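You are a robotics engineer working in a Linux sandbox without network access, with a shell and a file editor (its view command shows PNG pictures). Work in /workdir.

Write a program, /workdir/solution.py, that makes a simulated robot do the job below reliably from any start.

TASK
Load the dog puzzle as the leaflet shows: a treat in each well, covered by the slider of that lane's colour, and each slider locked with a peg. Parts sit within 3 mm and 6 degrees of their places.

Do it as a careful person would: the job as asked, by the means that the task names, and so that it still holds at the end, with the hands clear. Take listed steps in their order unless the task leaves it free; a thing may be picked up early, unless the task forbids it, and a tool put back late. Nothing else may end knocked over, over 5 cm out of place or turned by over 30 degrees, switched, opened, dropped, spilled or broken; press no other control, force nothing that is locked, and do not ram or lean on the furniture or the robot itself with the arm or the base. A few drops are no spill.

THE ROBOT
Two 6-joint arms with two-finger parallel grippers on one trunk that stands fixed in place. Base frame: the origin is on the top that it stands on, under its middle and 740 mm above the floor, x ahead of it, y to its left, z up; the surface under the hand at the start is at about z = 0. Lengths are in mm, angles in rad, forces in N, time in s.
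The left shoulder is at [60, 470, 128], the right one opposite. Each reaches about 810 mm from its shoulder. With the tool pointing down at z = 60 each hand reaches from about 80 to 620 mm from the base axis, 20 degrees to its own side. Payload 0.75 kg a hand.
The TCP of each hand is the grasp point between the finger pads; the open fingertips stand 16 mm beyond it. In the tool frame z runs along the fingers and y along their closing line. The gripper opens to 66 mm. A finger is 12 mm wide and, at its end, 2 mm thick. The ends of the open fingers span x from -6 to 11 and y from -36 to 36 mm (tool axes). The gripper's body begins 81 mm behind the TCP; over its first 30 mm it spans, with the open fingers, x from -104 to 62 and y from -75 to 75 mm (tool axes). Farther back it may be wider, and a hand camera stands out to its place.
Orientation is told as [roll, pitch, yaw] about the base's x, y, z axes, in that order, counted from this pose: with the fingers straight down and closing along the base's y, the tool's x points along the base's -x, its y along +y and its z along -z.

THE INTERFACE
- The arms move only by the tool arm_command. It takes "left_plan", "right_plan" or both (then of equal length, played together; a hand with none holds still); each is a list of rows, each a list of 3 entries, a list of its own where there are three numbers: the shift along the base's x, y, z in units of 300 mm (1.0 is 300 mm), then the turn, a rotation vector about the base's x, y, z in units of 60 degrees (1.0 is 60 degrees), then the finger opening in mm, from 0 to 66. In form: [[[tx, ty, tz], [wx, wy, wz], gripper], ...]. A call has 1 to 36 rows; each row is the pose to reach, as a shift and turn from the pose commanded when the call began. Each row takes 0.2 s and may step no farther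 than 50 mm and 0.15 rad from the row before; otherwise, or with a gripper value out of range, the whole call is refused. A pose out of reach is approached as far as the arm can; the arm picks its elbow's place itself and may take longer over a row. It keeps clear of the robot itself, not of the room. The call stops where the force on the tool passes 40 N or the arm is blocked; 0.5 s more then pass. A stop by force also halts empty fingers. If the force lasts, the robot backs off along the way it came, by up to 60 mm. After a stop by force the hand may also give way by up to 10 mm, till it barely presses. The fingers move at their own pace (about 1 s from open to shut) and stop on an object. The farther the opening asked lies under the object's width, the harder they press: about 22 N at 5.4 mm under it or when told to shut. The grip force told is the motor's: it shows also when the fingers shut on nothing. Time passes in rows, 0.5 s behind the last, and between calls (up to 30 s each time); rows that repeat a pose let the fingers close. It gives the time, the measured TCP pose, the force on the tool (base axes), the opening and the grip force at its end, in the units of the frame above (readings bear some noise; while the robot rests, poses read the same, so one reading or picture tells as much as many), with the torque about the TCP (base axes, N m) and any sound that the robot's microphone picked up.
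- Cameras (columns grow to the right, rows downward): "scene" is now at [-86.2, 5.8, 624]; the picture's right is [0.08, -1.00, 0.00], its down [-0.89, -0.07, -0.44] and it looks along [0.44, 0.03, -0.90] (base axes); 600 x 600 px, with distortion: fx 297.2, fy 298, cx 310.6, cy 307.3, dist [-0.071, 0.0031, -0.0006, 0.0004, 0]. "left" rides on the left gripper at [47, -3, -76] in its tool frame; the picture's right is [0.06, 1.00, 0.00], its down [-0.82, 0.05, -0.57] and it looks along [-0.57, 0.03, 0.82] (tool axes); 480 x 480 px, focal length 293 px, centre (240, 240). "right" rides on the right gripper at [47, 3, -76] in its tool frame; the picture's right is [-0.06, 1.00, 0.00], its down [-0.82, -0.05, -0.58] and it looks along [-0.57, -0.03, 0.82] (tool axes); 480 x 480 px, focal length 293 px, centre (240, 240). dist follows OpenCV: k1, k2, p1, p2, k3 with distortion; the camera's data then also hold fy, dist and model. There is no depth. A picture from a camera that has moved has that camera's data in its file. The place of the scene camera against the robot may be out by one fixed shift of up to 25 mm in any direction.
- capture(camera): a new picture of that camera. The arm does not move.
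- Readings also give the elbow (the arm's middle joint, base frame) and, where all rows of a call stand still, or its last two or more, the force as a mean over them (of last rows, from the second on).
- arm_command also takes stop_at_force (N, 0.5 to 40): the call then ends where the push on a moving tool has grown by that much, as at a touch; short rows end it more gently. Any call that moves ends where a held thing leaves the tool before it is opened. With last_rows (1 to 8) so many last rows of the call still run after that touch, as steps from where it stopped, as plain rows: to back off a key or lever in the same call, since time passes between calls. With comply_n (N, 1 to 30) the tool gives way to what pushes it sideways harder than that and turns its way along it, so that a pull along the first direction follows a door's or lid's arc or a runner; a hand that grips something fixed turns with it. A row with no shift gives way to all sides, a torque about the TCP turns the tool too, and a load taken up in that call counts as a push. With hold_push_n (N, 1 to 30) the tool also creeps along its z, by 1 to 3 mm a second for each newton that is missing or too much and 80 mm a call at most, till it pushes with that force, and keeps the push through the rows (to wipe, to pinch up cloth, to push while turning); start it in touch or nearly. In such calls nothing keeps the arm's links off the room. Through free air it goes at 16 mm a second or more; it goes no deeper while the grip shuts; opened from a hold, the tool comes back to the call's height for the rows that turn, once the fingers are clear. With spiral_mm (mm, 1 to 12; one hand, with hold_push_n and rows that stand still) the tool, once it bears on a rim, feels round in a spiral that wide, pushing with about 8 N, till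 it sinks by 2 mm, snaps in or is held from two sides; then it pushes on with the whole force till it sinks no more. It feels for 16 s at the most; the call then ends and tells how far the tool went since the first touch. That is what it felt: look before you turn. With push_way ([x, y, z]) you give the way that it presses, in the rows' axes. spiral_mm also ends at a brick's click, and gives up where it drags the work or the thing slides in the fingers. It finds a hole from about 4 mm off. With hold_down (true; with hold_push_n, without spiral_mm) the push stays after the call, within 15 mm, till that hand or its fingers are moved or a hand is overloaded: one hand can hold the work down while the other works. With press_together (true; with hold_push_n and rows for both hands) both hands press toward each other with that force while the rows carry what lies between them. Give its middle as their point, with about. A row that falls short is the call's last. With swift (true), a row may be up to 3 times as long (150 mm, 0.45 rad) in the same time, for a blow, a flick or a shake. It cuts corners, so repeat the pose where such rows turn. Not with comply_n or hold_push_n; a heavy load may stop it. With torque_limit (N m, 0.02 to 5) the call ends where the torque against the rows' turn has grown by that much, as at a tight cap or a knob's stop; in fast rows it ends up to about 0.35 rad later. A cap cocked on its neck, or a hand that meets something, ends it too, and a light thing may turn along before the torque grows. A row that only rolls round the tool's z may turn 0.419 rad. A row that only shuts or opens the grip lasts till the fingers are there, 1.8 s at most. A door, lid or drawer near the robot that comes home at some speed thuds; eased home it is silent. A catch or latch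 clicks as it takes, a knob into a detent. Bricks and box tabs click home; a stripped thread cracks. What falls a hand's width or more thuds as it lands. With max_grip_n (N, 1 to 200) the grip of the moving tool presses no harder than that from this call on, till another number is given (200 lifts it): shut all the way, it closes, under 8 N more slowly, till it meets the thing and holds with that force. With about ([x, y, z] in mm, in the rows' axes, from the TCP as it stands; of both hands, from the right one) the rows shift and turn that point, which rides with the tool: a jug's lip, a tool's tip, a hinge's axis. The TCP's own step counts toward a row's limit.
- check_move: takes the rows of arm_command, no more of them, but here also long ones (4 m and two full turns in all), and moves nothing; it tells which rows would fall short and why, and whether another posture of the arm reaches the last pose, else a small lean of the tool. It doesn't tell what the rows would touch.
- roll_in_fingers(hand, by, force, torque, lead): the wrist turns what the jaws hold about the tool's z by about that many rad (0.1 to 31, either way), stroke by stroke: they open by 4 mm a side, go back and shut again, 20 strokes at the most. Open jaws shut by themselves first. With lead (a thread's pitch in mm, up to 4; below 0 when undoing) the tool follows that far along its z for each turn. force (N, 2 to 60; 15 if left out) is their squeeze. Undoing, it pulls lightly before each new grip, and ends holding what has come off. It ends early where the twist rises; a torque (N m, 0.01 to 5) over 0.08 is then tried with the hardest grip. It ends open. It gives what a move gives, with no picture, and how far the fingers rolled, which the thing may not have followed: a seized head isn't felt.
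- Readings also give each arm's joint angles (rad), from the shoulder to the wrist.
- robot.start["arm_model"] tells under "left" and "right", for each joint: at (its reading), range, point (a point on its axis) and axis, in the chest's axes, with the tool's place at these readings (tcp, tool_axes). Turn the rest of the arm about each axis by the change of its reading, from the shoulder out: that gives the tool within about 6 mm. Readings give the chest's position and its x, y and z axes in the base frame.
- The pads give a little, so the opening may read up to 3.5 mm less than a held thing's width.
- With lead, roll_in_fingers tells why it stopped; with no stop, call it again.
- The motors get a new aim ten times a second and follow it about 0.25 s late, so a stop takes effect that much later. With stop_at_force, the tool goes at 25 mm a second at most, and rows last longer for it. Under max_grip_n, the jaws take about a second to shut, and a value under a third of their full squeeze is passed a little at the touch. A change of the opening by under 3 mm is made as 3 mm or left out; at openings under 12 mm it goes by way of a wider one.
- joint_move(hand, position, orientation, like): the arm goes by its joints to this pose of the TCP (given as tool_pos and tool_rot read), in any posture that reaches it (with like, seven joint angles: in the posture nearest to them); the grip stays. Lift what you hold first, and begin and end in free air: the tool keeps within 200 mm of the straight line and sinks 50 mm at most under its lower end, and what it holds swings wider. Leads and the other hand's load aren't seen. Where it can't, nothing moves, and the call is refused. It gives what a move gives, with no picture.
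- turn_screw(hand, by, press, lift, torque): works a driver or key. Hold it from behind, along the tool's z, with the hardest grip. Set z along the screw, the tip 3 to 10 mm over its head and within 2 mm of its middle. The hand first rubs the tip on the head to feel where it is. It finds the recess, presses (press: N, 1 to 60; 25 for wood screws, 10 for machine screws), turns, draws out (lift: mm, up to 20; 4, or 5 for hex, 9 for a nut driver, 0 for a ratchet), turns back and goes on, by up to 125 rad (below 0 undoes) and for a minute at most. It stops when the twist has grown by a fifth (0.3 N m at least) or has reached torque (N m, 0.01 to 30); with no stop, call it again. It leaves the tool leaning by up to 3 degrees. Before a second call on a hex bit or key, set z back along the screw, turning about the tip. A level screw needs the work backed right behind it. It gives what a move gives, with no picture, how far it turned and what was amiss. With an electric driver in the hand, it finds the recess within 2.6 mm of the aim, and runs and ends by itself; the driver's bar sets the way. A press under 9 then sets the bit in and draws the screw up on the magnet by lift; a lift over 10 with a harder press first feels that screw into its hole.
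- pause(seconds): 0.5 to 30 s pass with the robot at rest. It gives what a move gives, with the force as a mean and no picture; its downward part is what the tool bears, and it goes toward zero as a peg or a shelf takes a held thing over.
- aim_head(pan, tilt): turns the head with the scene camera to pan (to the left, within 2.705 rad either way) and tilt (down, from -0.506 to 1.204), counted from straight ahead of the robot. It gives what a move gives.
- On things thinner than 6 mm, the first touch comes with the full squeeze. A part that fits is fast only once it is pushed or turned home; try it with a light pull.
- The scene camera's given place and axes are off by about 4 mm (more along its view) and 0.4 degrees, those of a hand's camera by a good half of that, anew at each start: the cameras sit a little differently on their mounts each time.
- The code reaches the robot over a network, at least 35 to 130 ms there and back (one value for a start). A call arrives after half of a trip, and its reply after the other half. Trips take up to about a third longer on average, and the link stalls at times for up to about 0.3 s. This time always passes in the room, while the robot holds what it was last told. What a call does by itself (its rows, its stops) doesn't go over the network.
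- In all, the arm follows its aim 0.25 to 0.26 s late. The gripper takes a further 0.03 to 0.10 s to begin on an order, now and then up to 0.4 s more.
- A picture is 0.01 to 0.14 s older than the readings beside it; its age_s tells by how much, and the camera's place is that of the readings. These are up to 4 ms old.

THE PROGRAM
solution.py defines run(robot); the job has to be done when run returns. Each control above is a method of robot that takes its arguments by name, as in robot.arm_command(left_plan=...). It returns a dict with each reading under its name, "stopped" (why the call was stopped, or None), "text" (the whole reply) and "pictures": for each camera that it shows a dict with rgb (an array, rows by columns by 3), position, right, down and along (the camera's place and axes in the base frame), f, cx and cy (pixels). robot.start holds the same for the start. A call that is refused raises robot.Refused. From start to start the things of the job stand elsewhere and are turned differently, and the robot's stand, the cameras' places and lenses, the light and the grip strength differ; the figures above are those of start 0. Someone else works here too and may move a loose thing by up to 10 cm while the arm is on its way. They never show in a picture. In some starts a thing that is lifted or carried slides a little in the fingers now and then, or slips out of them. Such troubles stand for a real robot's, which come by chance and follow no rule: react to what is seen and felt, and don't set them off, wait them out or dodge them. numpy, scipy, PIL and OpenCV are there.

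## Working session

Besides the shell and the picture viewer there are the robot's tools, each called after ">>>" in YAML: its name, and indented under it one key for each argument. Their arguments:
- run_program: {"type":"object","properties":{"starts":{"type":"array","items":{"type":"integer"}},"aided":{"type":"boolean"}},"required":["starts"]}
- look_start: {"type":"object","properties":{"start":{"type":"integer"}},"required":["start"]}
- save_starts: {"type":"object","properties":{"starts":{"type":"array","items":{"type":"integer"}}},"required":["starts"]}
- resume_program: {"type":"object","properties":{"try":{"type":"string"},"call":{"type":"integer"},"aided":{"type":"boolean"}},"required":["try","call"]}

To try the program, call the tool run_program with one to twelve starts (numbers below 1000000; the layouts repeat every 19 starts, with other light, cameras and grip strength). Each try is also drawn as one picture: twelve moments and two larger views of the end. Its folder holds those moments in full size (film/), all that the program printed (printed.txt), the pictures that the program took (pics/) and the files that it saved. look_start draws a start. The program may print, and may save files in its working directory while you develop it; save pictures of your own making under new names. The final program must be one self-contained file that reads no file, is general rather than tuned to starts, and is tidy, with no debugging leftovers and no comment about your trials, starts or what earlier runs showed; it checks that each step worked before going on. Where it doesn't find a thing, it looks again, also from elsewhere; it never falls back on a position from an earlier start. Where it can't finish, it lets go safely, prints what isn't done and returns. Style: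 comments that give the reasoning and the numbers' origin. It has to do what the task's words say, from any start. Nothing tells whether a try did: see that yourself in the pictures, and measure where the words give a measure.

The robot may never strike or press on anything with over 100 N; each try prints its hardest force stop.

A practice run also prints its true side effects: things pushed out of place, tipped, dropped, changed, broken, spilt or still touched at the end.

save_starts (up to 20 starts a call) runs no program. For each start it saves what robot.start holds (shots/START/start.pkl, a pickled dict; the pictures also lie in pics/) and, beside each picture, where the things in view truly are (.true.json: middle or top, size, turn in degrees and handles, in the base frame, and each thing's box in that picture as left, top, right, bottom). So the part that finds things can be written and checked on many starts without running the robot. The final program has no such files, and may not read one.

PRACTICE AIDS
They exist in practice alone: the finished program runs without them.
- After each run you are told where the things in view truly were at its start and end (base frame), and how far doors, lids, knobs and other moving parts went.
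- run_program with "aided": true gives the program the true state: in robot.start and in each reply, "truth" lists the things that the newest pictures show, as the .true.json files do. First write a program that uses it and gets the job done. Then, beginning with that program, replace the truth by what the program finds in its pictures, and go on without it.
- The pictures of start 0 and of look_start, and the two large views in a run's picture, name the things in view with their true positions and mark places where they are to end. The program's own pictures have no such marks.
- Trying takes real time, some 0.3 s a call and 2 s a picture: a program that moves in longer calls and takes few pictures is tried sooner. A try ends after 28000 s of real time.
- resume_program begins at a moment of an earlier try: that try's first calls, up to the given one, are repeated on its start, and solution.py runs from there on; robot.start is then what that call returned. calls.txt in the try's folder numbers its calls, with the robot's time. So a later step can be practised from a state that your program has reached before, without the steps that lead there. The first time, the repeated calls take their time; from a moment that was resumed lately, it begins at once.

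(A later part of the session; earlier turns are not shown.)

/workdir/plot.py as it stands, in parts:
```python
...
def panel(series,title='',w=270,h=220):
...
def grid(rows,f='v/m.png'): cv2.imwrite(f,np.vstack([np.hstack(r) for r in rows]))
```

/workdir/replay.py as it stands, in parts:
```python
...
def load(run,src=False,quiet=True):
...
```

>>> run_program:
  starts: [0,2,3,4,5,6,7,8]
  aided: true

```text
start 0: the program ran to its end; ended at 436 s after 386 calls; force stops 0; side effects: none; picture: runs/010_start0/film.png
truly, at the start (base frame, mm): dog puzzle board middle [226.0, -19.0, 24.0], turned 166.0 degrees; liver treat middle [59.0, 287.0, 13.0], turned -76.0 degrees; red slider middle [337.0, -312.0, 17.0], turned -132.0 degrees; bone peg middle [278.0, 326.0, 41.0], turned -14.0 degrees; liver treat middle [88.0, 235.0, 13.0], turned -56.0 degrees; yellow slider middle [378.0, -218.0, 17.0], turned 100.0 degrees; bone peg middle [263.0, 263.0, 41.0], turned -14.0 degrees; liver treat middle [117.0, 182.0, 13.0], turned -36.0 degrees; blue slider middle [191.0, -258.0, 17.0], turned -20.0 degrees; bone peg middle [248.0, 200.0, 41.0], turned -14.0 degrees; peg block middle [263.0, 263.0, 11.0], turned -104.0 degrees; leaflet middle [541.0, -6.0, 133.0], turned -90.0 degrees; treat dish middle [88.0, 235.0, 5.0], turned -61.0 degrees
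truly, at the end (base frame, mm): dog puzzle board middle [226.0, -19.0, 24.0], turned 166.0 degrees; red slider middle [294.0, -73.0, 51.0], turned -100.0 degrees; bone peg middle [150.0, 0.0, 48.0], turned -14.0 degrees; yellow slider middle [218.0, -54.0, 51.0], turned 143.0 degrees; bone peg middle [301.0, -37.0, 48.0], turned -14.0 degrees; blue slider middle [143.0, -34.0, 51.0], turned -59.0 degrees; bone peg middle [226.0, -19.0, 48.0], turned -13.0 degrees; peg block middle [263.0, 262.0, 11.0], turned -104.0 degrees; potted coleus middle [550.0, -569.0, 136.0], turned -90.0 degrees; treat dish middle [88.0, 235.0, 5.0], turned -61.0 degrees

start 2: the program ran to its end; ended at 241 s after 202 calls; force stops 0; side effects: puzzle slider is still touched; picture: runs/010_start2/film.png
truly, at the start (base frame, mm): dog puzzle board middle [330.0, 101.0, 24.0], turned 77.0 degrees; liver treat middle [241.0, 477.0, 13.0], turned -99.0 degrees; red slider middle [315.0, -308.0, 17.0], turned 40.0 degrees; bone peg middle [371.0, 440.0, 41.0], turned 5.0 degrees; liver treat middle [247.0, 417.0, 13.0], turned -79.0 degrees; yellow slider middle [344.0, -186.0, 17.0], turned 49.0 degrees; bone peg middle [377.0, 375.0, 41.0], turned 5.0 degrees; liver treat middle [253.0, 358.0, 13.0], turned -59.0 degrees; blue slider middle [171.0, -75.0, 17.0], turned -84.0 degrees; bone peg middle [383.0, 310.0, 41.0], turned 5.0 degrees; peg block middle [377.0, 375.0, 11.0], turned -85.0 degrees; treat dish middle [247.0, 417.0, 5.0], turned -84.0 degrees; leaflet middle [582.0, 209.0, 133.0], turned -86.0 degrees
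truly, at the end (base frame, mm): dog puzzle board middle [330.0, 101.0, 24.0], turned 77.0 degrees; liver treat middle [276.0, 33.0, 21.0], turned 167.0 degrees; red slider middle [341.0, 22.0, 56.0], turned 77.0 degrees; bone peg middle [371.0, 440.0, 41.0], turned 5.0 degrees; liver treat middle [313.0, 185.0, 21.0], turned -104.0 degrees; yellow slider middle [344.0, -186.0, 17.0], turned 49.0 degrees; bone peg middle [377.0, 375.0, 41.0], turned 5.0 degrees; liver treat middle [295.0, 109.0, 21.0], turned -14.0 degrees; blue slider middle [171.0, -75.0, 17.0], turned -84.0 degrees; bone peg middle [383.0, 310.0, 41.0], turned 5.0 degrees; treat dish middle [247.0, 417.0, 5.0], turned -84.0 degrees; peg block middle [377.0, 375.0, 11.0], turned -85.0 degrees; leaflet middle [582.0, 209.0, 133.0], turned -86.0 degrees
Traceback (most recent call last):
  File "solution.py", line 1287, in run
    _run(_Recorder(robot))
    ~~~~^^^^^^^^^^^^^^^^^^
  File "solution.py", line 1260, in run
    Job(robot).run()
    ~~~~~~~~~~~~~~^^
  File "solution.py", line 1246, in run
    self.work_on(part)
    ~~~~~~~~~~~~^^^^^^
  File "solution.py", line 1222, in work_on
    self.deliver(rest)
    ~~~~~~~~~~~~^^^^^^
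  File "solution.py", line 1203, in deliver
    board = self.place(part.stations[0] @ turn)
  File "solution.py", line 1159, in place
    board = self.aim(station)
  File "solution.py", line 1132, in aim
    arm.travel(goal, TRAVEL_Z + load.held[2, 3])
    ~~~~~~~~~~^^^^^^^^^^^^^^^^^^^^^^^^^^^^^^^^^^
  File "solution.py", line 747, in travel
    self.move(self.leant_into_reach(raised(start, height - start[2, 3])))
    ~~~~~~~~~^^^^^^^^^^^^^^^^^^^^^^^^^^^^^^^^^^^^^^^^^^^^^^^^^^^^^^^^^^^^
  File "solution.py", line 733, in move
    return self.follow([self.leant_into_reach(pose) for pose in path] + [goal])
           ~~~~~~~~~~~^^^^^^^^^^^^^^^^^^^^^^^^^^^^^^^^^^^^^^^^^^^^^^^^^^^^^^^^^
  File "solution.py", line 722, in follow
    self.send(commands[first:first + 14])
    ~~~~~~~~~^^^^^^^^^^^^^^^^^^^^^^^^^^^^
  File "solution.py", line 702, in send
    reply = self.robot.arm_command(**{self.side + "_plan": rows}, **limits)
  File "solution.py", line 1272, in call
    reply = getattr(s._r, name)(**kw)
Refused: row 1 steps farther than a row can; nothing moved

start 3: the program ran to its end; ended at 398 s after 337 calls; force stops 0; side effects: puzzle peg is still touched; picture: runs/010_start3/film.png
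truly, at the start (base frame, mm): dog puzzle board middle [271.0, 53.0, 24.0], turned 32.0 degrees; liver treat middle [270.0, 385.0, 13.0], turned -132.0 degrees; red slider middle [594.0, -257.0, 17.0], turned 128.0 degrees; bone peg middle [368.0, 379.0, 41.0], turned 2.0 degrees; liver treat middle [243.0, 332.0, 13.0], turned -112.0 degrees; yellow slider middle [482.0, -159.0, 17.0], turned 102.0 degrees; bone peg middle [370.0, 314.0, 41.0], turned 2.0 degrees; liver treat middle [216.0, 278.0, 13.0], turned -92.0 degrees; blue slider middle [238.0, -215.0, 17.0], turned -41.0 degrees; bone peg middle [372.0, 249.0, 41.0], turned 2.0 degrees; peg block middle [370.0, 314.0, 11.0], turned -88.0 degrees; treat dish middle [243.0, 332.0, 5.0], turned -117.0 degrees; leaflet middle [610.0, 131.0, 133.0], turned -88.0 degrees
truly, at the end (base frame, mm): dog puzzle board middle [270.0, 54.0, 24.0], turned 32.0 degrees; red slider middle [184.0, 43.0, 51.0], turned -143.0 degrees; bone peg middle [203.0, 13.0, 68.0], turned -148.0 degrees; yellow slider middle [250.0, 84.0, 51.0], turned 179.0 degrees; blue slider middle [318.0, 126.0, 51.0], turned 51.0 degrees; treat dish middle [243.0, 332.0, 5.0], turned -117.0 degrees; peg block middle [370.0, 314.0, 11.0], turned -88.0 degrees; potted coleus middle [650.0, -469.0, 136.0], turned -90.0 degrees; leaflet middle [610.0, 131.0, 133.0], turned -88.0 degrees
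Traceback (most recent call last):
  File "solution.py", line 1287, in run
    _run(_Recorder(robot))
    ~~~~^^^^^^^^^^^^^^^^^^
  File "solution.py", line 1260, in run
    Job(robot).run()
    ~~~~~~~~~~~~~~^^
  File "solution.py", line 1246, in run
    self.work_on(part)
    ~~~~~~~~~~~~^^^^^^
  File "solution.py", line 1222, in work_on
    self.deliver(rest)
    ~~~~~~~~~~~~^^^^^^
  File "solution.py", line 1203, in deliver
    board = self.place(part.stations[0] @ turn)
  File "solution.py", line 1159, in place
    board = self.aim(station)
  File "solution.py", line 1132, in aim
    arm.travel(goal, TRAVEL_Z + load.held[2, 3])
    ~~~~~~~~~~^^^^^^^^^^^^^^^^^^^^^^^^^^^^^^^^^^
  File "solution.py", line 747, in travel
    self.move(self.leant_into_reach(raised(start, height - start[2, 3])))
    ~~~~~~~~~^^^^^^^^^^^^^^^^^^^^^^^^^^^^^^^^^^^^^^^^^^^^^^^^^^^^^^^^^^^^
  File "solution.py", line 733, in move
    return self.follow([self.leant_into_reach(pose) for pose in path] + [goal])
           ~~~~~~~~~~~^^^^^^^^^^^^^^^^^^^^^^^^^^^^^^^^^^^^^^^^^^^^^^^^^^^^^^^^^
  File "solution.py", line 722, in follow
    self.send(commands[first:first + 14])
    ~~~~~~~~~^^^^^^^^^^^^^^^^^^^^^^^^^^^^
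  File "solution.py", line 702, in send
    reply = self.robot.arm_command(**{self.side + "_plan": rows}, **limits)
  File "solution.py", line 1272, in call
    reply = getattr(s._r, name)(**kw)
Refused: row 1 steps farther than a row can; nothing moved

start 4: the program ran to its end; ended at 416 s after 344 calls; force stops 0; side effects: puzzle peg is still touched; picture: runs/010_start4/film.png
truly, at the start (base frame, mm): dog puzzle board middle [241.0, 104.0, 24.0], turned -140.0 degrees; liver treat middle [276.0, 464.0, 13.0], turned -100.0 degrees; red slider middle [438.0, -288.0, 17.0], turned -54.0 degrees; bone peg middle [425.0, 461.0, 41.0], turned 11.0 degrees; liver treat middle [281.0, 404.0, 13.0], turned -80.0 degrees; yellow slider middle [406.0, -93.0, 17.0], turned -19.0 degrees; bone peg middle [437.0, 397.0, 41.0], turned 11.0 degrees; liver treat middle [286.0, 344.0, 13.0], turned -60.0 degrees; blue slider middle [231.0, -128.0, 17.0], turned 109.0 degrees; bone peg middle [450.0, 333.0, 41.0], turned 11.0 degrees; treat dish middle [281.0, 404.0, 5.0], turned -85.0 degrees; peg block middle [437.0, 397.0, 11.0], turned -79.0 degrees; leaflet middle [610.0, 50.0, 133.0], turned -94.0 degrees
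truly, at the end (base frame, mm): dog puzzle board middle [241.0, 104.0, 24.0], turned -140.0 degrees; red slider middle [324.0, 128.0, 51.0], turned -6.0 degrees; bone peg middle [182.0, 51.0, 70.0], turned -140.0 degrees; blue slider middle [206.0, 26.0, 51.0], turned 162.0 degrees; treat dish middle [281.0, 404.0, 5.0], turned -85.0 degrees; potted coleus middle [650.0, -419.0, 136.0], turned -90.0 degrees; leaflet middle [610.0, 50.0, 133.0], turned -94.0 degrees
Traceback (most recent call last):
  File "solution.py", line 1287, in run
    _run(_Recorder(robot))
    ~~~~^^^^^^^^^^^^^^^^^^
  File "solution.py", line 1260, in run
    Job(robot).run()
    ~~~~~~~~~~~~~~^^
  File "solution.py", line 1246, in run
    self.work_on(part)
    ~~~~~~~~~~~~^^^^^^
  File "solution.py", line 1222, in work_on
    self.deliver(rest)
    ~~~~~~~~~~~~^^^^^^
  File "solution.py", line 1203, in deliver
    board = self.place(part.stations[0] @ turn)
  File "solution.py", line 1159, in place
    board = self.aim(station)
  File "solution.py", line 1132, in aim
    arm.travel(goal, TRAVEL_Z + load.held[2, 3])
    ~~~~~~~~~~^^^^^^^^^^^^^^^^^^^^^^^^^^^^^^^^^^
  File "solution.py", line 747, in travel
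    self.move(self.leant_into_reach(raised(start, height - start[2, 3])))
    ~~~~~~~~~^^^^^^^^^^^^^^^^^^^^^^^^^^^^^^^^^^^^^^^^^^^^^^^^^^^^^^^^^^^^
  File "solution.py", line 733, in move
    return self.follow([self.leant_into_reach(pose) for pose in path] + [goal])
           ~~~~~~~~~~~^^^^^^^^^^^^^^^^^^^^^^^^^^^^^^^^^^^^^^^^^^^^^^^^^^^^^^^^^
  File "solution.py", line 722, in follow
    self.send(commands[first:first + 14])
    ~~~~~~~~~^^^^^^^^^^^^^^^^^^^^^^^^^^^^
  File "solution.py", line 702, in send
    reply = self.robot.arm_command(**{self.side + "_plan": rows}, **limits)
  File "solution.py", line 1272, in call
    reply = getattr(s._r, name)(**kw)
Refused: row 1 steps farther than a row can; nothing moved

start 5: the program ran to its end; ended at 456 s after 403 calls; force stops 0; side effects: none; picture: runs/010_start5/film.png
truly, at the start (base frame, mm): dog puzzle board middle [235.0, 27.0, 24.0], turned -38.0 degrees; liver treat middle [245.0, 363.0, 13.0], turned -135.0 degrees; red slider middle [379.0, -360.0, 17.0], turned -166.0 degrees; bone peg middle [352.0, 345.0, 41.0], turned 9.0 degrees; liver treat middle [216.0, 310.0, 13.0], turned -115.0 degrees; yellow slider middle [325.0, -214.0, 17.0], turned -116.0 degrees; bone peg middle [362.0, 281.0, 41.0], turned 9.0 degrees; liver treat middle [186.0, 258.0, 13.0], turned -95.0 degrees; blue slider middle [210.0, -211.0, 17.0], turned 159.0 degrees; bone peg middle [372.0, 217.0, 41.0], turned 9.0 degrees; peg block middle [362.0, 281.0, 11.0], turned -81.0 degrees; leaflet middle [561.0, 73.0, 133.0], turned -99.0 degrees; treat dish middle [216.0, 310.0, 5.0], turned -120.0 degrees
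truly, at the end (base frame, mm): dog puzzle board middle [234.0, 27.0, 24.0], turned -38.0 degrees; red slider middle [196.0, 104.0, 51.0], turned -109.0 degrees; bone peg middle [296.0, -21.0, 48.0], turned -38.0 degrees; yellow slider middle [258.0, 55.0, 51.0], turned -83.0 degrees; bone peg middle [234.0, 27.0, 48.0], turned -38.0 degrees; blue slider middle [320.0, 8.0, 51.0], turned 175.0 degrees; bone peg middle [173.0, 75.0, 48.0], turned -38.0 degrees; treat dish middle [216.0, 310.0, 5.0], turned -120.0 degrees; peg block middle [361.0, 281.0, 11.0], turned -81.0 degrees; potted coleus middle [600.0, -469.0, 136.0], turned -90.0 degrees
220 SETBACK slider in the red lane the slider is no longer there

start 6: the program ran to its end; ended at 361 s after 323 calls; force stops 0; side effects: puzzle peg is still touched; picture: runs/010_start6/film.png
truly, at the start (base frame, mm): dog puzzle board middle [146.0, -27.0, 24.0], turned -88.0 degrees; liver treat middle [245.0, 382.0, 13.0], turned -94.0 degrees; red slider middle [197.0, -416.0, 17.0], turned 104.0 degrees; bone peg middle [395.0, 377.0, 41.0], turned -14.0 degrees; liver treat middle [257.0, 323.0, 13.0], turned -74.0 degrees; yellow slider middle [370.0, -80.0, 17.0], turned 4.0 degrees; bone peg middle [379.0, 314.0, 41.0], turned -14.0 degrees; liver treat middle [269.0, 264.0, 13.0], turned -54.0 degrees; blue slider middle [194.0, -231.0, 17.0], turned -171.0 degrees; bone peg middle [362.0, 251.0, 41.0], turned -14.0 degrees; leaflet middle [554.0, -26.0, 133.0], turned -92.0 degrees; peg block middle [379.0, 314.0, 11.0], turned -104.0 degrees; treat dish middle [257.0, 323.0, 5.0], turned -79.0 degrees
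truly, at the end (base frame, mm): dog puzzle board middle [146.0, -27.0, 24.0], turned -87.0 degrees; red slider middle [180.0, 54.0, 51.0], turned -132.0 degrees; bone peg middle [395.0, 376.0, 41.0], turned -15.0 degrees; yellow slider middle [183.0, -24.0, 51.0], turned 29.0 degrees; bone peg middle [149.0, -104.0, 48.0], turned -88.0 degrees; blue slider middle [186.0, -104.0, 51.0], turned 156.0 degrees; bone peg middle [148.0, -29.0, 70.0], turned -88.0 degrees; potted coleus middle [600.0, -519.0, 136.0], turned -90.0 degrees; treat dish middle [257.0, 323.0, 5.0], turned -79.0 degrees; leaflet middle [554.0, -26.0, 133.0], turned -92.0 degrees; peg block middle [378.0, 313.0, 11.0], turned -105.0 degrees
Traceback (most recent call last):
  File "solution.py", line 1287, in run
    _run(_Recorder(robot))
    ~~~~^^^^^^^^^^^^^^^^^^
  File "solution.py", line 1260, in run
    Job(robot).run()
    ~~~~~~~~~~~~~~^^
  File "solution.py", line 1246, in run
    self.work_on(part)
    ~~~~~~~~~~~~^^^^^^
  File "solution.py", line 1222, in work_on
    self.deliver(rest)
    ~~~~~~~~~~~~^^^^^^
  File "solution.py", line 1203, in deliver
    board = self.place(part.stations[0] @ turn)
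  File "solution.py", line 1159, in place
    board = self.aim(station)
  File "solution.py", line 1132, in aim
    arm.travel(goal, TRAVEL_Z + load.held[2, 3])
    ~~~~~~~~~~^^^^^^^^^^^^^^^^^^^^^^^^^^^^^^^^^^
  File "solution.py", line 747, in travel
    self.move(self.leant_into_reach(raised(start, height - start[2, 3])))
    ~~~~~~~~~^^^^^^^^^^^^^^^^^^^^^^^^^^^^^^^^^^^^^^^^^^^^^^^^^^^^^^^^^^^^
  File "solution.py", line 733, in move
    return self.follow([self.leant_into_reach(pose) for pose in path] + [goal])
           ~~~~~~~~~~~^^^^^^^^^^^^^^^^^^^^^^^^^^^^^^^^^^^^^^^^^^^^^^^^^^^^^^^^^
  File "solution.py", line 722, in follow
    self.send(commands[first:first + 14])
    ~~~~~~~~~^^^^^^^^^^^^^^^^^^^^^^^^^^^^
  File "solution.py", line 702, in send
    reply = self.robot.arm_command(**{self.side + "_plan": rows}, **limits)
  File "solution.py", line 1272, in call
    reply = getattr(s._r, name)(**kw)
Refused: row 1 steps farther than a row can; nothing moved

start 7: the program ran to its end; ended at 540 s after 426 calls; force stops 0; side effects: none; picture: runs/010_start7/film.png
truly, at the start (base frame, mm): dog puzzle board middle [300.0, 55.0, 24.0], turned -173.0 degrees; liver treat middle [195.0, 367.0, 13.0], turned -77.0 degrees; red slider middle [416.0, -255.0, 17.0], turned 31.0 degrees; bone peg middle [397.0, 361.0, 41.0], turned -14.0 degrees; liver treat middle [223.0, 314.0, 13.0], turned -57.0 degrees; yellow slider middle [391.0, -111.0, 17.0], turned -116.0 degrees; bone peg middle [381.0, 298.0, 41.0], turned -14.0 degrees; liver treat middle [251.0, 261.0, 13.0], turned -37.0 degrees; blue slider middle [123.0, -107.0, 17.0], turned 45.0 degrees; bone peg middle [366.0, 235.0, 41.0], turned -14.0 degrees; leaflet middle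 [583.0, 94.0, 133.0], turned -85.0 degrees; peg block middle [381.0, 298.0, 11.0], turned -104.0 degrees; treat dish middle [223.0, 314.0, 5.0], turned -62.0 degrees
truly, at the end (base frame, mm): dog puzzle board middle [300.0, 55.0, 24.0], turned -172.0 degrees; red slider middle [381.0, 29.0, 51.0], turned 85.0 degrees; bone peg middle [223.0, 45.0, 48.0], turned 8.0 degrees; yellow slider middle [304.0, 19.0, 51.0], turned -38.0 degrees; bone peg middle [300.0, 56.0, 48.0], turned 8.0 degrees; blue slider middle [229.0, 8.0, 51.0], turned 60.0 degrees; bone peg middle [377.0, 66.0, 48.0], turned 7.0 degrees; treat dish middle [223.0, 314.0, 5.0], turned -62.0 degrees; peg block middle [381.0, 297.0, 11.0], turned -104.0 degrees; potted coleus middle [650.0, -469.0, 136.0], turned -90.0 degrees
285 SETBACK slider in the red lane the slider is no longer there
291 SETBACK slider in the red lane the slider is not where it seemed to be

start 8: the program ran to its end; ended at 435 s after 395 calls; force stops 0; side effects: puzzle peg is still touched; picture: runs/010_start8/film.png
truly, at the start (base frame, mm): dog puzzle board middle [245.0, 58.0, 24.0], turned -100.0 degrees; liver treat middle [296.0, 382.0, 13.0], turned -139.0 degrees; red slider middle [214.0, -304.0, 17.0], turned 85.0 degrees; bone peg middle [457.0, 355.0, 41.0], turned -1.0 degrees; liver treat middle [262.0, 332.0, 13.0], turned -119.0 degrees; yellow slider middle [378.0, -128.0, 17.0], turned 12.0 degrees; bone peg middle [456.0, 290.0, 41.0], turned -1.0 degrees; liver treat middle [228.0, 282.0, 13.0], turned -99.0 degrees; blue slider middle [164.0, -164.0, 17.0], turned -139.0 degrees; bone peg middle [455.0, 225.0, 41.0], turned -1.0 degrees; treat dish middle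 [262.0, 332.0, 5.0], turned -124.0 degrees; peg block middle [456.0, 290.0, 11.0], turned -91.0 degrees; leaflet middle [632.0, -23.0, 133.0], turned -92.0 degrees
truly, at the end (base frame, mm): dog puzzle board middle [245.0, 58.0, 24.0], turned -100.0 degrees; red slider middle [295.0, 130.0, 51.0], turned -161.0 degrees; bone peg middle [231.0, -18.0, 48.0], turned -101.0 degrees; yellow slider middle [280.0, 51.0, 51.0], turned 15.0 degrees; bone peg middle [244.0, 57.0, 70.0], turned -100.0 degrees; blue slider middle [267.0, -26.0, 51.0], turned -149.0 degrees; treat dish middle [262.0, 332.0, 5.0], turned -124.0 degrees; peg block middle [456.0, 290.0, 11.0], turned -91.0 degrees; potted coleus middle [650.0, -469.0, 136.0], turned -90.0 degrees; leaflet middle [632.0, -23.0, 133.0], turned -92.0 degrees
147 SETBACK slider in the blue lane the slider is no longer there
Traceback (most recent call last):
  File "solution.py", line 1287, in run
    _run(_Recorder(robot))
    ~~~~^^^^^^^^^^^^^^^^^^
  File "solution.py", line 1260, in run
    Job(robot).run()
    ~~~~~~~~~~~~~~^^
  File "solution.py", line 1246, in run
    self.work_on(part)
    ~~~~~~~~~~~~^^^^^^
  File "solution.py", line 1222, in work_on
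    self.deliver(rest)
    ~~~~~~~~~~~~^^^^^^
  File "solution.py", line 1203, in deliver
    board = self.place(part.stations[0] @ turn)
  File "solution.py", line 1159, in place
    board = self.aim(station)
  File "solution.py", line 1132, in aim
    arm.travel(goal, TRAVEL_Z + load.held[2, 3])
    ~~~~~~~~~~^^^^^^^^^^^^^^^^^^^^^^^^^^^^^^^^^^
  File "solution.py", line 747, in travel
    self.move(self.leant_into_reach(raised(start, height - start[2, 3])))
    ~~~~~~~~~^^^^^^^^^^^^^^^^^^^^^^^^^^^^^^^^^^^^^^^^^^^^^^^^^^^^^^^^^^^^
  File "solution.py", line 733, in move
    return self.follow([self.leant_into_reach(pose) for pose in path] + [goal])
           ~~~~~~~~~~~^^^^^^^^^^^^^^^^^^^^^^^^^^^^^^^^^^^^^^^^^^^^^^^^^^^^^^^^^
  File "solution.py", line 722, in follow
    self.send(commands[first:first + 14])
    ~~~~~~~~~^^^^^^^^^^^^^^^^^^^^^^^^^^^^
  File "solution.py", line 702, in send
    reply = self.robot.arm_command(**{self.side + "_plan": rows}, **limits)
  File "solution.py", line 1272, in call
    reply = getattr(s._r, name)(**kw)
Refused: row 1 steps farther than a row can; nothing moved
```

```bash
cd /workdir && for s in 2 3 4 6 8; do echo "== $s"; tail -n 7 runs/010_start$s/trace.txt; done; grep -h lower runs/010_start*/trace.txt | awk '{print $3,$5}' | sort | awk '{a[$1]=a[$1]" "$2} END{for(k in a) print k,a[k]}'
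```

```text
== 2
171    lower slider short 7.1 tip [ 0.18 -1.46  8.88]
175    held slider 0.93 0.91 [ 1.03  0.02 -0.48] [0.01 0.9  0.  ]
179    held slider 0.75 0.75 [ 1.5  -0.52 -1.02] [-0.69 -0.57  0.  ]
185    lower slider short 4.4 tip [-0.07 -1.22  6.44]
189    held slider 0.91 0.92 [ 0.95 -0.07 -0.3 ] [-0.2   0.99  0.  ]
195    held slider 0.71 0.66 [ 1.57 -0.86 -0.62] [-1.61 -0.96 -0.  ]
201    lower slider short 4.0 tip [ 1.6  -1.25  5.95]
== 3
301    seated [-0.32 -0.54  2.1 ]
306    check slider in the blue lane share 0.83 [ 1.16 -2.51 -0.34] [ 0.03  0.01 -0.  ]
311  peg in the red lane left cost 0.5 [365.73 380.31   5.39] rest None
319    held peg 1.00 1.00 [ 0.55  0.01 -0.36] [-0.23 -0.02  0.  ]
324    held peg 0.89 0.97 [ 1.26 -0.02 -1.2 ] [-0.09 -0.48 -0.  ]
330    held peg 1.00 1.00 [ 0.88 -0.01 -0.77] [-0.13 -0.26 -0.  ]
336    lower peg short 3.0 tip [-0.57  0.33 19.7 ]
== 4
301    seated [1.73 2.08 1.37]
306    check slider in the red lane share 0.92 [-0.88 -3.41 -0.06] [-0.    0.01  0.  ]
312  peg in the blue lane left cost 0.8 [424.94 461.74   4.59] rest None
328    held peg 1.00 1.00 [ 0.61 -0.17 -0.49] [ 1.1  -0.41 -0.  ]
333    held peg 0.80 0.81 [ 0.73 -0.22 -0.24] [ 1.08  0.4  -0.  ]
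337    held peg 0.88 0.86 [ 0.57 -0.23 -0.68] [ 1.07 -0.26 -0.  ]
343    lower peg short 5.4 tip [ 1.85  2.48 21.29]
== 6
290    seated [ 0.36 -0.55  3.6 ]
293    check peg in the blue lane share 0.95 [-0.23 -0.1  -0.05] [ 0.14  0.05 -0.15]
301  peg in the yellow lane left cost 0.1 [356.93 259.29   4.98] rest None
309    held peg 1.00 1.00 [ 0.08  0.04 -0.13] [-0.21 -0.2  -0.  ]
313    held peg 0.94 0.94 [ 0.27  0.03 -0.27] [-0.19 -0.25 -0.  ]
316    held peg 0.97 1.00 [ 0.38  0.12 -0.38] [-0.1  -0.41  0.  ]
322    lower peg short 6.3 tip [ 2.78  0.87 21.77]
== 8
359    seated [ 0.56 -0.52  0.4 ]
362    check peg in the blue lane share 0.95 [ 0.21 -0.58  0.14] [ 0.06 -0.07  0.13]
368  peg in the yellow lane left cost 0.1 [450.92 292.03   5.7 ] rest None
377    held peg 1.00 1.00 [ 0.58 -0.   -0.43] [-0.13 -0.3   0.  ]
382    held peg 1.00 1.00 [ 0.73 -0.01 -0.68] [-0.23 -0.49  0.  ]
388    held peg 1.00 1.00 [ 0.84  0.11 -0.36] [-0.34  0.63  0.  ]
394    lower peg short 10.6 tip [ 7.9   0.76 25.84]
treat  -0.2 -0.3 -0.3 -0.4 -1.1 -1.4 -1.4 -2.2 0.0 0.2 0.3 0.5 0.5 0.6 0.7 1.2 1.2 1.5 1.6 1.8 1.8 2.1 2.1 2.4
peg  -0.7 -0.8 -1.9 -4.6 0.0 0.3 0.6 0.7 0.9 1.0 1.2 10.6 3.0 5.4 5.8 5.9 6.3
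slider  -0.1 -0.2 -0.5 -0.6 -1.2 0.0 0.0 0.2 0.2 0.3 0.3 0.7 0.8 1.0 1.0 1.2 1.2 1.2 1.4 1.4 1.8 2.9 3.0 3.2 4.0 4.4 4.5 5.8 5.9 7.1
```

```bash
cd /workdir && cat > mv.py <<'E'
"""mv.py RUN a:b : the moves of a replay, with their end errors"""
from replay import *
np.set_printoptions(suppress=True,precision=1,linewidth=200)
D=load(sys.argv[1],bool(os.environ.get('SRC'))); a,b=map(int,sys.argv[2].split(':')); G=D['G']
for m in D['moves']:
    if a<=m['i']<=b:
        e=(m['pose']-m['goal'])[:3,3]
        print(m['i'],m['side'][0],'/'.join(m['by']),m['n'],'z %.0f'%m['goal'][2,3],'err',e,'want',(m['wanted']-m['q0'])*1e3,'miss',(m['wanted']-m['q'])*1e3,'lag',(m['c']-m['q']-m['sag'])*1e3,'x',m['extra']*1e3)
E
python3 mv.py 010_start8 383:395; echo; python3 mv.py 010_start6 314:323; echo;  python3 mv.py 010_start2 160:186
```

```text
EXC Refused('row 1 steps farther than a row can; nothing moved') at 395
383 l settle/aim 4 z 106 err [ 1.3 -0.3  2.5] want [  -4.5   21.9   92.9    0.2 -112.   -13.3] miss [-1.8  1.5  6.5 -1.5 -5.2  2. ] lag [ -4.9  17.9  15.3   4.  -11.8  -1.4] x [-1.1  3.9  1.8  3.  -2.6 -0.9]
384 l settle/aim 1 z 106 err [ 1.1 -0.8  2.3] want [-1.8  1.5  6.5 -1.5 -5.2  2. ] miss [-0.4  5.3 -0.4 -2.5  5.6  1.9] lag [-4.6 22.6 12.4 -2.9 -4.1  4.7] x [-2.2  4.8  5.7  2.1 -5.7  0.3]
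385 l settle/aim 1 z 106 err [ 0.6 -0.4  2.3] want [-0.4  5.3 -0.4 -2.5  5.6  1.9] miss [-0.4  5.1  0.1 -0.9  2.2 -2.5] lag [-4.9 25.6  7.4 -2.8  3.8  1.4] x [-2.5  8.   5.5  0.6 -2.4  1.4]
386 l settle/aim 1 z 106 err [ 0.6 -0.4  2.3] want [-0.4  5.1  0.1 -0.9  2.2 -2.5] miss [-0.4  5.1  0.1 -0.9  2.2 -2.5] lag [-5.1 28.6  8.5 -3.4  5.2 -5.1] x [-2.7 11.   5.5  0.1 -1.1 -0.1]
387 l settle/aim 1 z 106 err [ 0.2 -0.5  1.8] want [-0.4  5.1  0.1 -0.9  2.2 -2.5] miss [ 0.2  3.   1.6 -0.4 -0.1 -2.1] lag [-4.7 29.6 11.  -3.4  4.2 -6.2] x [-3.  14.1  5.5 -0.5  0.3 -1.6]
389 l settle/lower 1 z 104 err [1.1 0.6 3.7] want [  4.7  -7.5  24.2 -14.2 -27.8   4.4] miss [-3.   4.9  5.2  0.2 -8.6  0.6] lag [ -3.8   8.2  18.8  -3.  -12.4   0.2] x [-2.8 15.9  6.5 -0.7  0.2 -2.9]
390 l settle/lower 1 z 104 err [ 0.7 -1.   3.3] want [-3.   4.9  5.2  0.2 -8.6  0.6] miss [-1.9  6.8  0.7  3.4  4.   2.1] lag [-8.6 38.1 17.4  1.6 -4.9  2. ] x [-4.6 18.8  9.7 -0.6 -5.  -2.5]
391 l settle/lower 1 z 104 err [ 0.3 -1.3  3.3] want [-1.9  6.8  0.7  3.4  4.   2.1] miss [ 0.9  7.1  0.2 -0.7  5.7  2.1] lag [-6.9 42.5 17.3  3.2  7.1  3.3] x [-5.8 22.9 10.1  1.4 -2.5 -1.3]
392 l settle/lower 1 z 104 err [ 0.  -1.4  3.3] want [ 0.9  7.1  0.2 -0.7  5.7  2.1] miss [ 1.7  4.4  4.5 -1.  -0.3 -4.1] lag [-1.8 44.  21.7 -1.2  4.6 -1.7] x [-5.3 27.1 10.2  1.   0.8 -0.1]
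393 l settle/lower 1 z 104 err [-0.1 -1.4  3.2] want [ 1.7  4.4  4.5 -1.  -0.3 -4.1] miss [ 1.2  3.6  5.4  0.6 -1.6 -2.1] lag [-1.  45.9 25.3 -1.5  0.7 -7.2] x [-4.2 29.7 12.9  0.4  0.7 -2.5]
394 l lower/place 7 z 95 err [-1.3 -6.1 10.6] want [  1.2  12.5  22.8   0.5 -27.9  -1.8] miss [ 6.5 12.  17.8  3.6 -1.7  1.3] lag [ 5.  54.8 41.1  4.6 -5.9 -5. ] x [-3.5 30.  16.1  0.8 -0.3 -3.8]
395 l travel/aim 2 z 162 err [  0.    0.  -56.5] want [   0.   -37.5 -134.7    0.7  172.2   -3. ] miss [   0.   -37.5 -134.7    0.7  172.2   -3. ] lag [ 5.  54.8 41.1  4.6 -5.9 -5. ] x [-3.5 30.  16.1  0.8 -0.3 -3.8]

EXC Refused('row 1 steps farther than a row can; nothing moved') at 323
314 l settle/aim 3 z 107 err [1.6 0.  0.8] want [  -6.6    5.8  109.6   -0.4 -112.    -6.7] miss [-2.6  2.  -0.6 -1.5  2.  -3.7] lag [-4.8 17.9  7.7  1.7 -1.7 -9.6] x [-0.2  3.3  1.3  3.   0.4 -3.4]
315 l settle/aim 1 z 107 err [ 0.3  0.7 -0.1] want [-2.6  2.  -0.6 -1.5  2.  -3.7] miss [ 0.5  1.2 -2.6 -3.1 -0.2  1.7] lag [-3.2 18.2 -3.9 -3.5  5.4 -6.4] x [-1.7  4.5  1.   2.1  1.5 -5.6]
317 l settle/lower 1 z 105 err [-1.7  0.5 -1.3] want [-1.6  3.5  0.2 -1.5 -3.2  1.8] miss [ 0.4 -1.  -3.   7.3 -0.2  2. ] lag [-3.1 16.8  0.3  5.1 -2.8 -0.1] x [-1.4  5.3 -0.6  0.2  1.4 -4.6]
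318 l settle/lower 1 z 105 err [ 0.6 -0.7 -0.3] want [ 0.4 -1.  -3.   7.3 -0.2  2. ] miss [ 0.7 -1.7  2.  -4.2  1.6 -2.5] lag [-0.9 -8.7 -7.4  2.9 -1.1 -3.4] x [-1.2  4.7 -2.4  4.6  1.3 -3.4]
319 l settle/lower 1 z 105 err [0.6 1.1 0.2] want [ 0.7 -1.7  2.  -4.2  1.6 -2.5] miss [-0.7 -0.1  0.7 -1.9 -6.  -0.3] lag [ 0.5 -8.9  6.5 -2.3  0.2 -7.7] x [-0.8  3.7 -1.2  2.1  2.3 -4.9]
320 l settle/lower 1 z 105 err [-0.8  0.6  0.2] want [-0.7 -0.1  0.7 -1.9 -6.  -0.3] miss [-0.9  0.7 -0.6  5.4 -3.   1.2] lag [-3.4 -8.2  5.6  3.9 -8.3 -6.4] x [-1.2  3.6 -0.7  1.  -1.3 -5.1]
321 l settle/lower 1 z 105 err [ 1.4 -1.6  0.3] want [-0.9  0.7 -0.6  5.4 -3.   1.2] miss [-1.6 -0.   1.  -1.4  7.7 -3.4] lag [-5.4  8.1 -2.4  5.3  0.6 -5.2] x [-1.8  4.  -1.1  4.2 -3.1 -4.4]
322 l lower/place 5 z 96 err [ 0.8 -1.7  6.3] want [ -1.6   6.1  21.   -1.5 -18.5  -3.2] miss [-0.2  9.3  5.6 -1.9  0.9  0.1] lag [-4.9 25.9 12.2 -1.1 -1.6 -8.8] x [-2.7  4.  -0.5  3.4  1.5 -6.4]
323 l travel/aim 2 z 163 err [  0.    0.  -60.9] want [   0.   -19.8 -170.6    0.1  190.4   -0.6] miss [   0.   -19.8 -170.6    0.1  190.4   -0.6] lag [-4.9 25.9 12.2 -1.1 -1.6 -8.8] x [-2.7  4.  -0.5  3.4  1.5 -6.4]

EXC Refused('row 1 steps farther than a row can; nothing moved') at 202
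161 r settle/aim 3 z 74 err [ 0.9 -0.2  3.6] want [   1.   -13.7  119.2   -4.5 -102.6   -1.4] miss [ 1.9  8.1 -3.3 -0.8  3.   4. ] lag [ 6.9 -6.9  9.4 -9.5 -5.8  2.1] x [ 3.  -2.4  5.7 -6.2 -4.8  0.6]
162 r settle/aim 1 z 74 err [ 0.2 -0.6  1.1] want [ 1.9  8.1 -3.3 -0.8  3.   4. ] miss [ 0.3  1.1  1.4  1.7 -3.7  2.3] lag [ 6.4 16.  -1.9 -7.5 -2.7  7.8] x [ 4.1  2.4  3.7 -6.7 -3.   3. ]
163 r settle/aim 1 z 74 err [-0.4 -0.1 -1.6] want [ 0.3  1.1  1.4  1.7 -3.7  2.3] miss [-1.1  0.8 -6.9  1.7  6.  -1.1] lag [ 5.2 16.3  4.7 -1.4 -3.2  5.8] x [ 4.3  3.1  4.6 -5.7 -5.2  4.4]
164 r settle/aim 1 z 74 err [-0.3  0.   0.9] want [-1.1  0.8 -6.9  1.7  6.  -1.1] miss [-0.4 -3.   8.6 -0.1 -8.8 -0.2] lag [ 1.2 13.   2.  -2.3 -6.4  1. ] x [ 3.6  3.5  0.4 -4.6 -1.6  3.7]
166 r settle/lower 2 z 72 err [-0.1 -0.9  0.9] want [   3.2   66.  -114.8   -9.1   97.4    4.1] miss [  1.1  14.5 -24.7  -1.4  15.8   2.1] lag [  6.5  28.7 -26.1  -8.6  12.9   8.2] x [ 3.4  1.7  5.6 -4.7 -6.9  3.6]
167 r settle/lower 1 z 72 err [ 0.2 -0.3  0.7] want [  1.1  14.5 -24.7  -1.4  15.8   2.1] miss [ 0.9 -2.4  6.9 -1.  -6.8  1.2] lag [ 7.  20.5 -9.4 -9.1 -0.3  8.5] x [ 4.1 10.4 -9.2 -5.5  2.6  4.8]
168 r settle/lower 1 z 72 err [-0.7  1.1 -0.9] want [ 0.9 -2.4  6.9 -1.  -6.8  1.2] miss [-3.3 -0.2 -2.7  3.6  5.6 -3. ] lag [ 3.3 -3.7 -0.8 -5.   0.1  5.1] x [ 4.6  9.  -5.1 -6.2 -1.5  5.6]
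169 r settle/lower 1 z 72 err [-1.3  0.1  2.3] want [-3.3 -0.2 -2.7  3.6  5.6 -3. ] miss [-3.1  2.   3.8  2.8 -7.  -2.6] lag [ -2.4  -1.7 -10.    1.4  -1.2  -1.3] x [ 2.6  8.9 -6.7 -4.   1.8  3.8]
170 r settle/lower 1 z 72 err [ 0.5  0.1 -0.6] want [-3.1  2.   3.8  2.8 -7.  -2.6] miss [ 2.1 -1.6  1.  -4.2  1.   1.2] lag [ 0.9 21.   3.6 -3.9 -5.4  0.9] x [ 0.8 10.1 -4.5 -2.3 -2.4  2.2]
171 r lower/place 5 z 63 err [ 1.3 -0.7  7.1] want [  2.1  -2.3  32.4  -4.1 -29.6   1.5] miss [  2.4   7.8   8.8   0.6 -10.9  -0.3] lag [  6.5   4.4  12.   -6.7 -16.7   5.2] x [ 2.1  9.1 -3.8 -4.8 -1.8  2.9]
172 r travel/aim 2 z 122 err [ 0.2  0.3 -1.2] want [  0.  -52.5 -73.9  -0.1  74.   -0.9] miss [-0.3 -3.5  2.4  1.  -0.3 -2. ] lag [ 3.8 -6.8 -8.4 -6.   1.9 -1.5] x [ 2.1  9.1 -3.8 -4.8 -1.8  2.9]
173 r settle/travel 1 z 122 err [ 0.9  0.2 -4.2] want [  3.7 -13.   20.7  -1.9 -15.8  -0.8] miss [ 2.  -6.3 -2.2 -2.1  5.3 -0.9] lag [ 6.1 -9.6  0.9 -9.4 -0.5 -0.4] x [ 2.1  9.1 -3.8 -4.8 -1.8  2.9]
174 r settle/travel 1 z 102 err [-0.6 -0.6  2.1] want [  2.   33.2 -10.   -2.1   8.6  -0.9] miss [ -0.7  11.4 -14.8   1.    7.3  -0.3] lag [  4.5  29.2 -27.   -7.5  12.7  -0.4] x [ 3.3  5.3 -5.2 -6.   1.4  2.4]
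176 r settle/aim 3 z 73 err [ 1.3  2.4 -2.4] want [ -11.3  -57.7  210.7   26.1 -175.1   -6.9] miss [ -1.2 -24.2  37.6   3.1 -19.2   0.1] lag [ -0.3 -24.4  30.6   0.2 -17.5  -0.2] x [  2.8  12.2 -14.1  -5.4   5.8   2.2]
177 r settle/aim 1 z 73 err [-0.3  1.  -1.4] want [ -1.2 -24.2  37.6   3.1 -19.2   0.1] miss [-1.6 -2.9  0.7  0.8  3.4 -1.2] lag [ -1.5 -17.7  16.2  -0.3  -6.3  -1. ] x [ 2.1 -2.3  8.5 -3.6 -5.8  2.3]
178 r settle/aim 1 z 73 err [-0.1 -0.6 -0.4] want [-1.6 -2.9  0.7  0.8  3.4 -1.2] miss [ 1.8  2.2 -5.7 -4.2  2.3  0.6] lag [  1.  -14.4  10.3  -4.8   2.6  -0.3] x [ 1.2 -4.1  8.9 -3.1 -3.7  1.6]
180 r settle/lower 1 z 71 err [ 0.4 -0.3  2.9] want [  7.6  29.5 -50.7 -18.8  44.2   9.5] miss [ 0.3  9.6 -8.6  1.7  5.8  0.8] lag [  4.5  19.3 -10.   -6.4   7.5   5.2] x [ 2.2 -2.8  5.5 -5.6 -2.3  1.9]
181 r settle/lower 1 z 71 err [-0.2  0.3  2.9] want [ 0.3  9.6 -8.6  1.7  5.8  0.8] miss [-1.1  8.1 -5.8  1.7  4.5 -0.6] lag [  3.3  23.6 -12.4  -0.4   9.6   4.3] x [ 2.4  3.   0.4 -4.6  1.1  2.4]
182 r settle/lower 1 z 71 err [-1.  -0.   0.5] want [-1.1  8.1 -5.8  1.7  4.5 -0.6] miss [ -0.9  -6.1  13.3  -1.7 -14.7  -0.1] lag [-1.2 14.3  3.2 -2.8 -6.9  1.1] x [ 1.7  7.9 -3.1 -3.6  3.8  2. ]
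183 r settle/lower 1 z 71 err [ 0.6  0.1 -1.6] want [ -0.9  -6.1  13.3  -1.7 -14.7  -0.1] miss [ 1.5 -5.5  5.3 -1.9 -2.2  2.2] lag [  0.7 -13.8  17.2  -9.1 -11.1   2.9] x [ 1.2  4.2  4.9 -4.6 -5.   2. ]
184 r settle/lower 1 z 71 err [ 0.5 -0.1 -1.9] want [ 1.5 -5.5  5.3 -1.9 -2.2  2.2] miss [ 1.6 -4.2  1.4 -1.9  0.4  2.2] lag [  5.7 -15.8  16.5 -10.2  -9.9   8.1] x [ 2.1  0.9  8.1 -5.8 -6.3  3.3]
185 r lower/place 4 z 62 err [ 0.9 -0.8  4.4] want [  1.6  -2.2  27.7  -1.9 -27.9   2.5] miss [ 1.5 11.1 -6.4  1.7  2.1  0.9] lag [ 6.6 -3.1  9.6 -7.7 -7.9  8.1] x [ 3.1 -1.6  8.9 -6.9 -6.   4.7]
186 r travel/aim 2 z 121 err [ 0.  -0.7 -3.7] want [   0.    -7.8 -167.5   -0.   157.8   -1.8] miss [ -0.6   0.3 -12.9   3.6   7.3  -2. ] lag [  4.4  11.1 -11.   -4.4   5.3   0.2] x [ 3.1 -1.6  8.9 -6.9 -6.   4.7]
```

```bash
cd /workdir && cat plot.py; for s in 0 3 4 5 6 7 8; do echo "== $s: $(grep 'check slider' runs/010_start$s/trace.txt | sed 's/.*in the //; s/lane share//; s/\] .*/]/' | tr '\n' ';')"; done; cat > t11.py <<'E'
from replay import *
import pickle
out={}
for s in (0,3,4,5,6,7,8):
    D=load('010_start%d'%s); out[s]=D['moves']
    log=D['log']
pickle.dump(out,open('moves010.pkl','wb'))
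E
time python3 t11.py
```

```text
import numpy as np, cv2
def panel(series,title='',w=270,h=220):
    im=np.full((h,w,3),255,np.uint8)
    xs=np.concatenate([s[0] for s in series]); ys=np.concatenate([s[1] for s in series])
    x0,x1,y0,y1=xs.min(),xs.max()+1e-9,ys.min(),ys.max()+1e-9
    f=lambda x,y:(int(15+(x-x0)/(x1-x0)*(w-25)),int(h-20-(y-y0)/(y1-y0)*(h-40)))
    cv2.line(im,f(0,y0),f(0,y1),(200,200,200));cv2.line(im,f(x0,0),f(x1,0),(200,200,200))
    for (x,y,line),c in zip(series,[(200,0,0),(0,0,220),(0,150,0)]):
        P=[f(a,b) for a,b in zip(x,y)]
        for p in P: cv2.circle(im,p,2,c,-1)
        if line: cv2.polylines(im,[np.array(P)],False,c)
    cv2.putText(im,title,(3,12),0,.4,(0,0,0)); cv2.putText(im,'x %.3g..%.3g  y %.3g..%.3g'%(x0,x1,y0,y1),(3,h-4),0,.4,(0,0,0))
    cv2.rectangle(im,(0,0),(w-1,h-1),(0,0,0)); return im
def grid(rows,f='v/m.png'): cv2.imwrite(f,np.vstack([np.hstack(r) for r in rows]))
== 0: red  0.83 [-1.43 -2.76 -1.02];yellow  0.76 [-2.67 -2.86 -0.6 ];blue  0.83 [-2.03 -3.37 -0.29];
== 3: red  0.91 [-1.12 -2.29  0.23];yellow  0.86 [-0.88 -1.95  0.16];blue  0.83 [ 1.16 -2.51 -0.34];
== 4: blue  0.81 [-2.23 -3.73 -0.47];yellow  0.94 [-0.96 -2.7  -0.15];red  0.92 [-0.88 -3.41 -0.06];
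== 5: blue  0.99 [ 0.89 -0.59  0.  ];yellow  0.87 [ 0.92 -1.93 -0.22];red  0.92 [ 1.6  -4.15 -0.63];
== 6: blue  0.95 [ 1.32 -3.35  0.15];yellow  0.90 [-0.57 -2.78  0.44];red  0.62 [-1.49 -0.08  0.6 ];
== 7: blue  0.69 [-1.11 -0.48 -0.4 ];yellow  0.90 [ 0.97 -2.41 -0.35];red  0.95 [ 0.57 -1.7  -0.57];
== 8: blue  0.94 [ 0.72 -1.65 -0.24];yellow  0.92 [ 1.43 -4.37  0.45];red  0.88 [-0.86 -1.62 -0.07];
EXC Refused('row 1 steps farther than a row can; nothing moved') at 337
EXC Refused('row 1 steps farther than a row can; nothing moved') at 344
EXC Refused('row 1 steps farther than a row can; nothing moved') at 323
EXC Refused('row 1 steps farther than a row can; nothing moved') at 395
real	1m23.571s
user	1m21.894s
sys	0m2.466s
```

```bash
cd /workdir && cat > t12.py <<'E'
import pickle,numpy as np
from plot import *
np.set_printoptions(suppress=True,precision=1,linewidth=200)
M=pickle.load(open('moves010.pkl','rb'))
for s in (0,4,8):
    for m in M[s]:
        if m['by'][0]=='slide_home': print(s,m['i'],m['n'],(m['pose']-m['goal'])[:3,3],'want',(m['wanted']-m['q0'])*1e3,'miss',(m['wanted']-m['q'])*1e3)
rows=[]
for s,side in ((0,'left'),(6,'left'),(7,'left'),(7,'right')):
    L=[m for m in M[s] if m['side']==side and m['n']==1 and m['by'][0]=='settle']
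    B=[m for m in M[s] if m['side']==side and m['n']>1 and m['by'][0]=='settle']
    row=[]
    for j in range(5):
        x=np.array([m['c'][j]-m['q0'][j]-m['sag'][j] for m in L])*1e3; y=np.array([m['q'][j]-m['q0'][j] for m in L])*1e3
        ok=abs(x)<40
        row.append(panel([(x[ok],y[ok],0)],'%d %s j%d'%(s,side,j),230,200))
    rows.append(row)
grid(rows)
E
python3 t12.py
```

```text
0 176 12 [-0.2  1.9  0.3] want [ -45.1 -233.   404.2    3.6 -171.4  -50.8] miss [-2.7 -5.6 10.2  0.6 -6.7 -2.8]
0 177 1 [ 0.6  0.8 -0.7] want [ 3.6  2.9 -3.9  0.5 -1.1  3.7] miss [ 0.2 -0.9 -0.9  0.   6.8 -0.5]
0 231 12 [-0.4  0.3  0.1] want [ -20.4 -223.7  375.7   -0.8 -151.3  -23.1] miss [-1.6 -0.4  1.1  1.5 -0.8 -3.5]
0 232 1 [-0.6 -1.5 -0.5] want [  3.8   9.2 -14.4   1.5   5.1   1.9] miss [-0.6  4.2 -8.6  1.5  4.3 -2.5]
0 273 13 [-0.4  2.3  1.6] want [   4.8 -231.3  389.4    4.2 -151.6    5.3] miss [-0.8 -2.6 10.  -2.9 -4.4 -0.3]
0 274 1 [-0.6 -0.5 -0.4] want [ 1.   9.2 -8.8 -2.9  2.6  1.5] miss [-0.3  1.3 -3.5 -2.2  2.3 -2. ]
4 172 12 [ 0.4 -0.4 -0.3] want [-106.6 -180.9  334.1   -1.2 -146.7 -105. ] miss [ 2.9  0.7 -2.4 -5.   1.7  8.3]
4 173 2 [ 0.8 -1.6  0.1] want [10.5  1.8 -4.4 -4.9  2.5 15.9] miss [ 1.7  4.2 -7.3  1.9  1.9  2.6]
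4 238 12 [-2.1  0.2 -1. ] want [  45.7  195.7 -309.4   -1.2  111.8   47.3] miss [ 2.5 -1.7 -0.7  3.4 -4.   6. ]
4 239 1 [ 1.5  0.6 -1.9] want [ -3.5 -10.8  14.1   3.3  -9.6  -0.1] miss [-3.4 -3.2 -1.8 -0.4  4.9 -6.8]
4 303 12 [-1.6 -0.5 -0.2] want [  10.   201.6 -312.    -0.3  117.8   10.8] miss [ 3.6  5.1 -9.1 -0.1 10.   6.7]
4 304 1 [ 0.   0.5 -0.4] want [-1.3 -5.   7.3 -0.2  3.8  1.8] miss [-0.1  0.7 -2.7 -1.4  2.4 -3.5]
8 200 12 [-0.1 -0.7  0.5] want [-138.7   43.2  -75.4  -11.9   33.7 -136.8] miss [ 2.8  5.3 -7.5 -5.9  5.7 -4.4]
8 201 2 [-0.3 -0.8  0.6] want [10.7  5.7 -8.  -5.5  5.9  3.5] miss [ 2.4  5.8 -7.9 -5.7  5.3 -2.8]
8 240 12 [-2.1  1.   0.4] want [-123.2   57.4 -106.1   -4.1   45.3 -122.1] miss [-3.2  3.1 -4.6 -2.5  4.  -0. ]
8 241 1 [-1.   1.2  0.3] want [ 3.8  4.4 -6.9 -2.3  5.1  6.9] miss [-1.9 -2.   5.  -1.4 -0.6  3.5]
8 313 12 [-1.   0.4  0.5] want [ 140.7  128.1 -188.9   -5.7   60.2  144.5] miss [ 1.2  1.6 -0.5  0.7 -4.2 -3.4]
8 314 1 [-0.4 -1.4  1.5] want [ -8.1  -1.1   4.1   0.7  -5.8 -12.7] miss [ 2.1 -0.8  7.   1.4 -6.6 -3.9]
```

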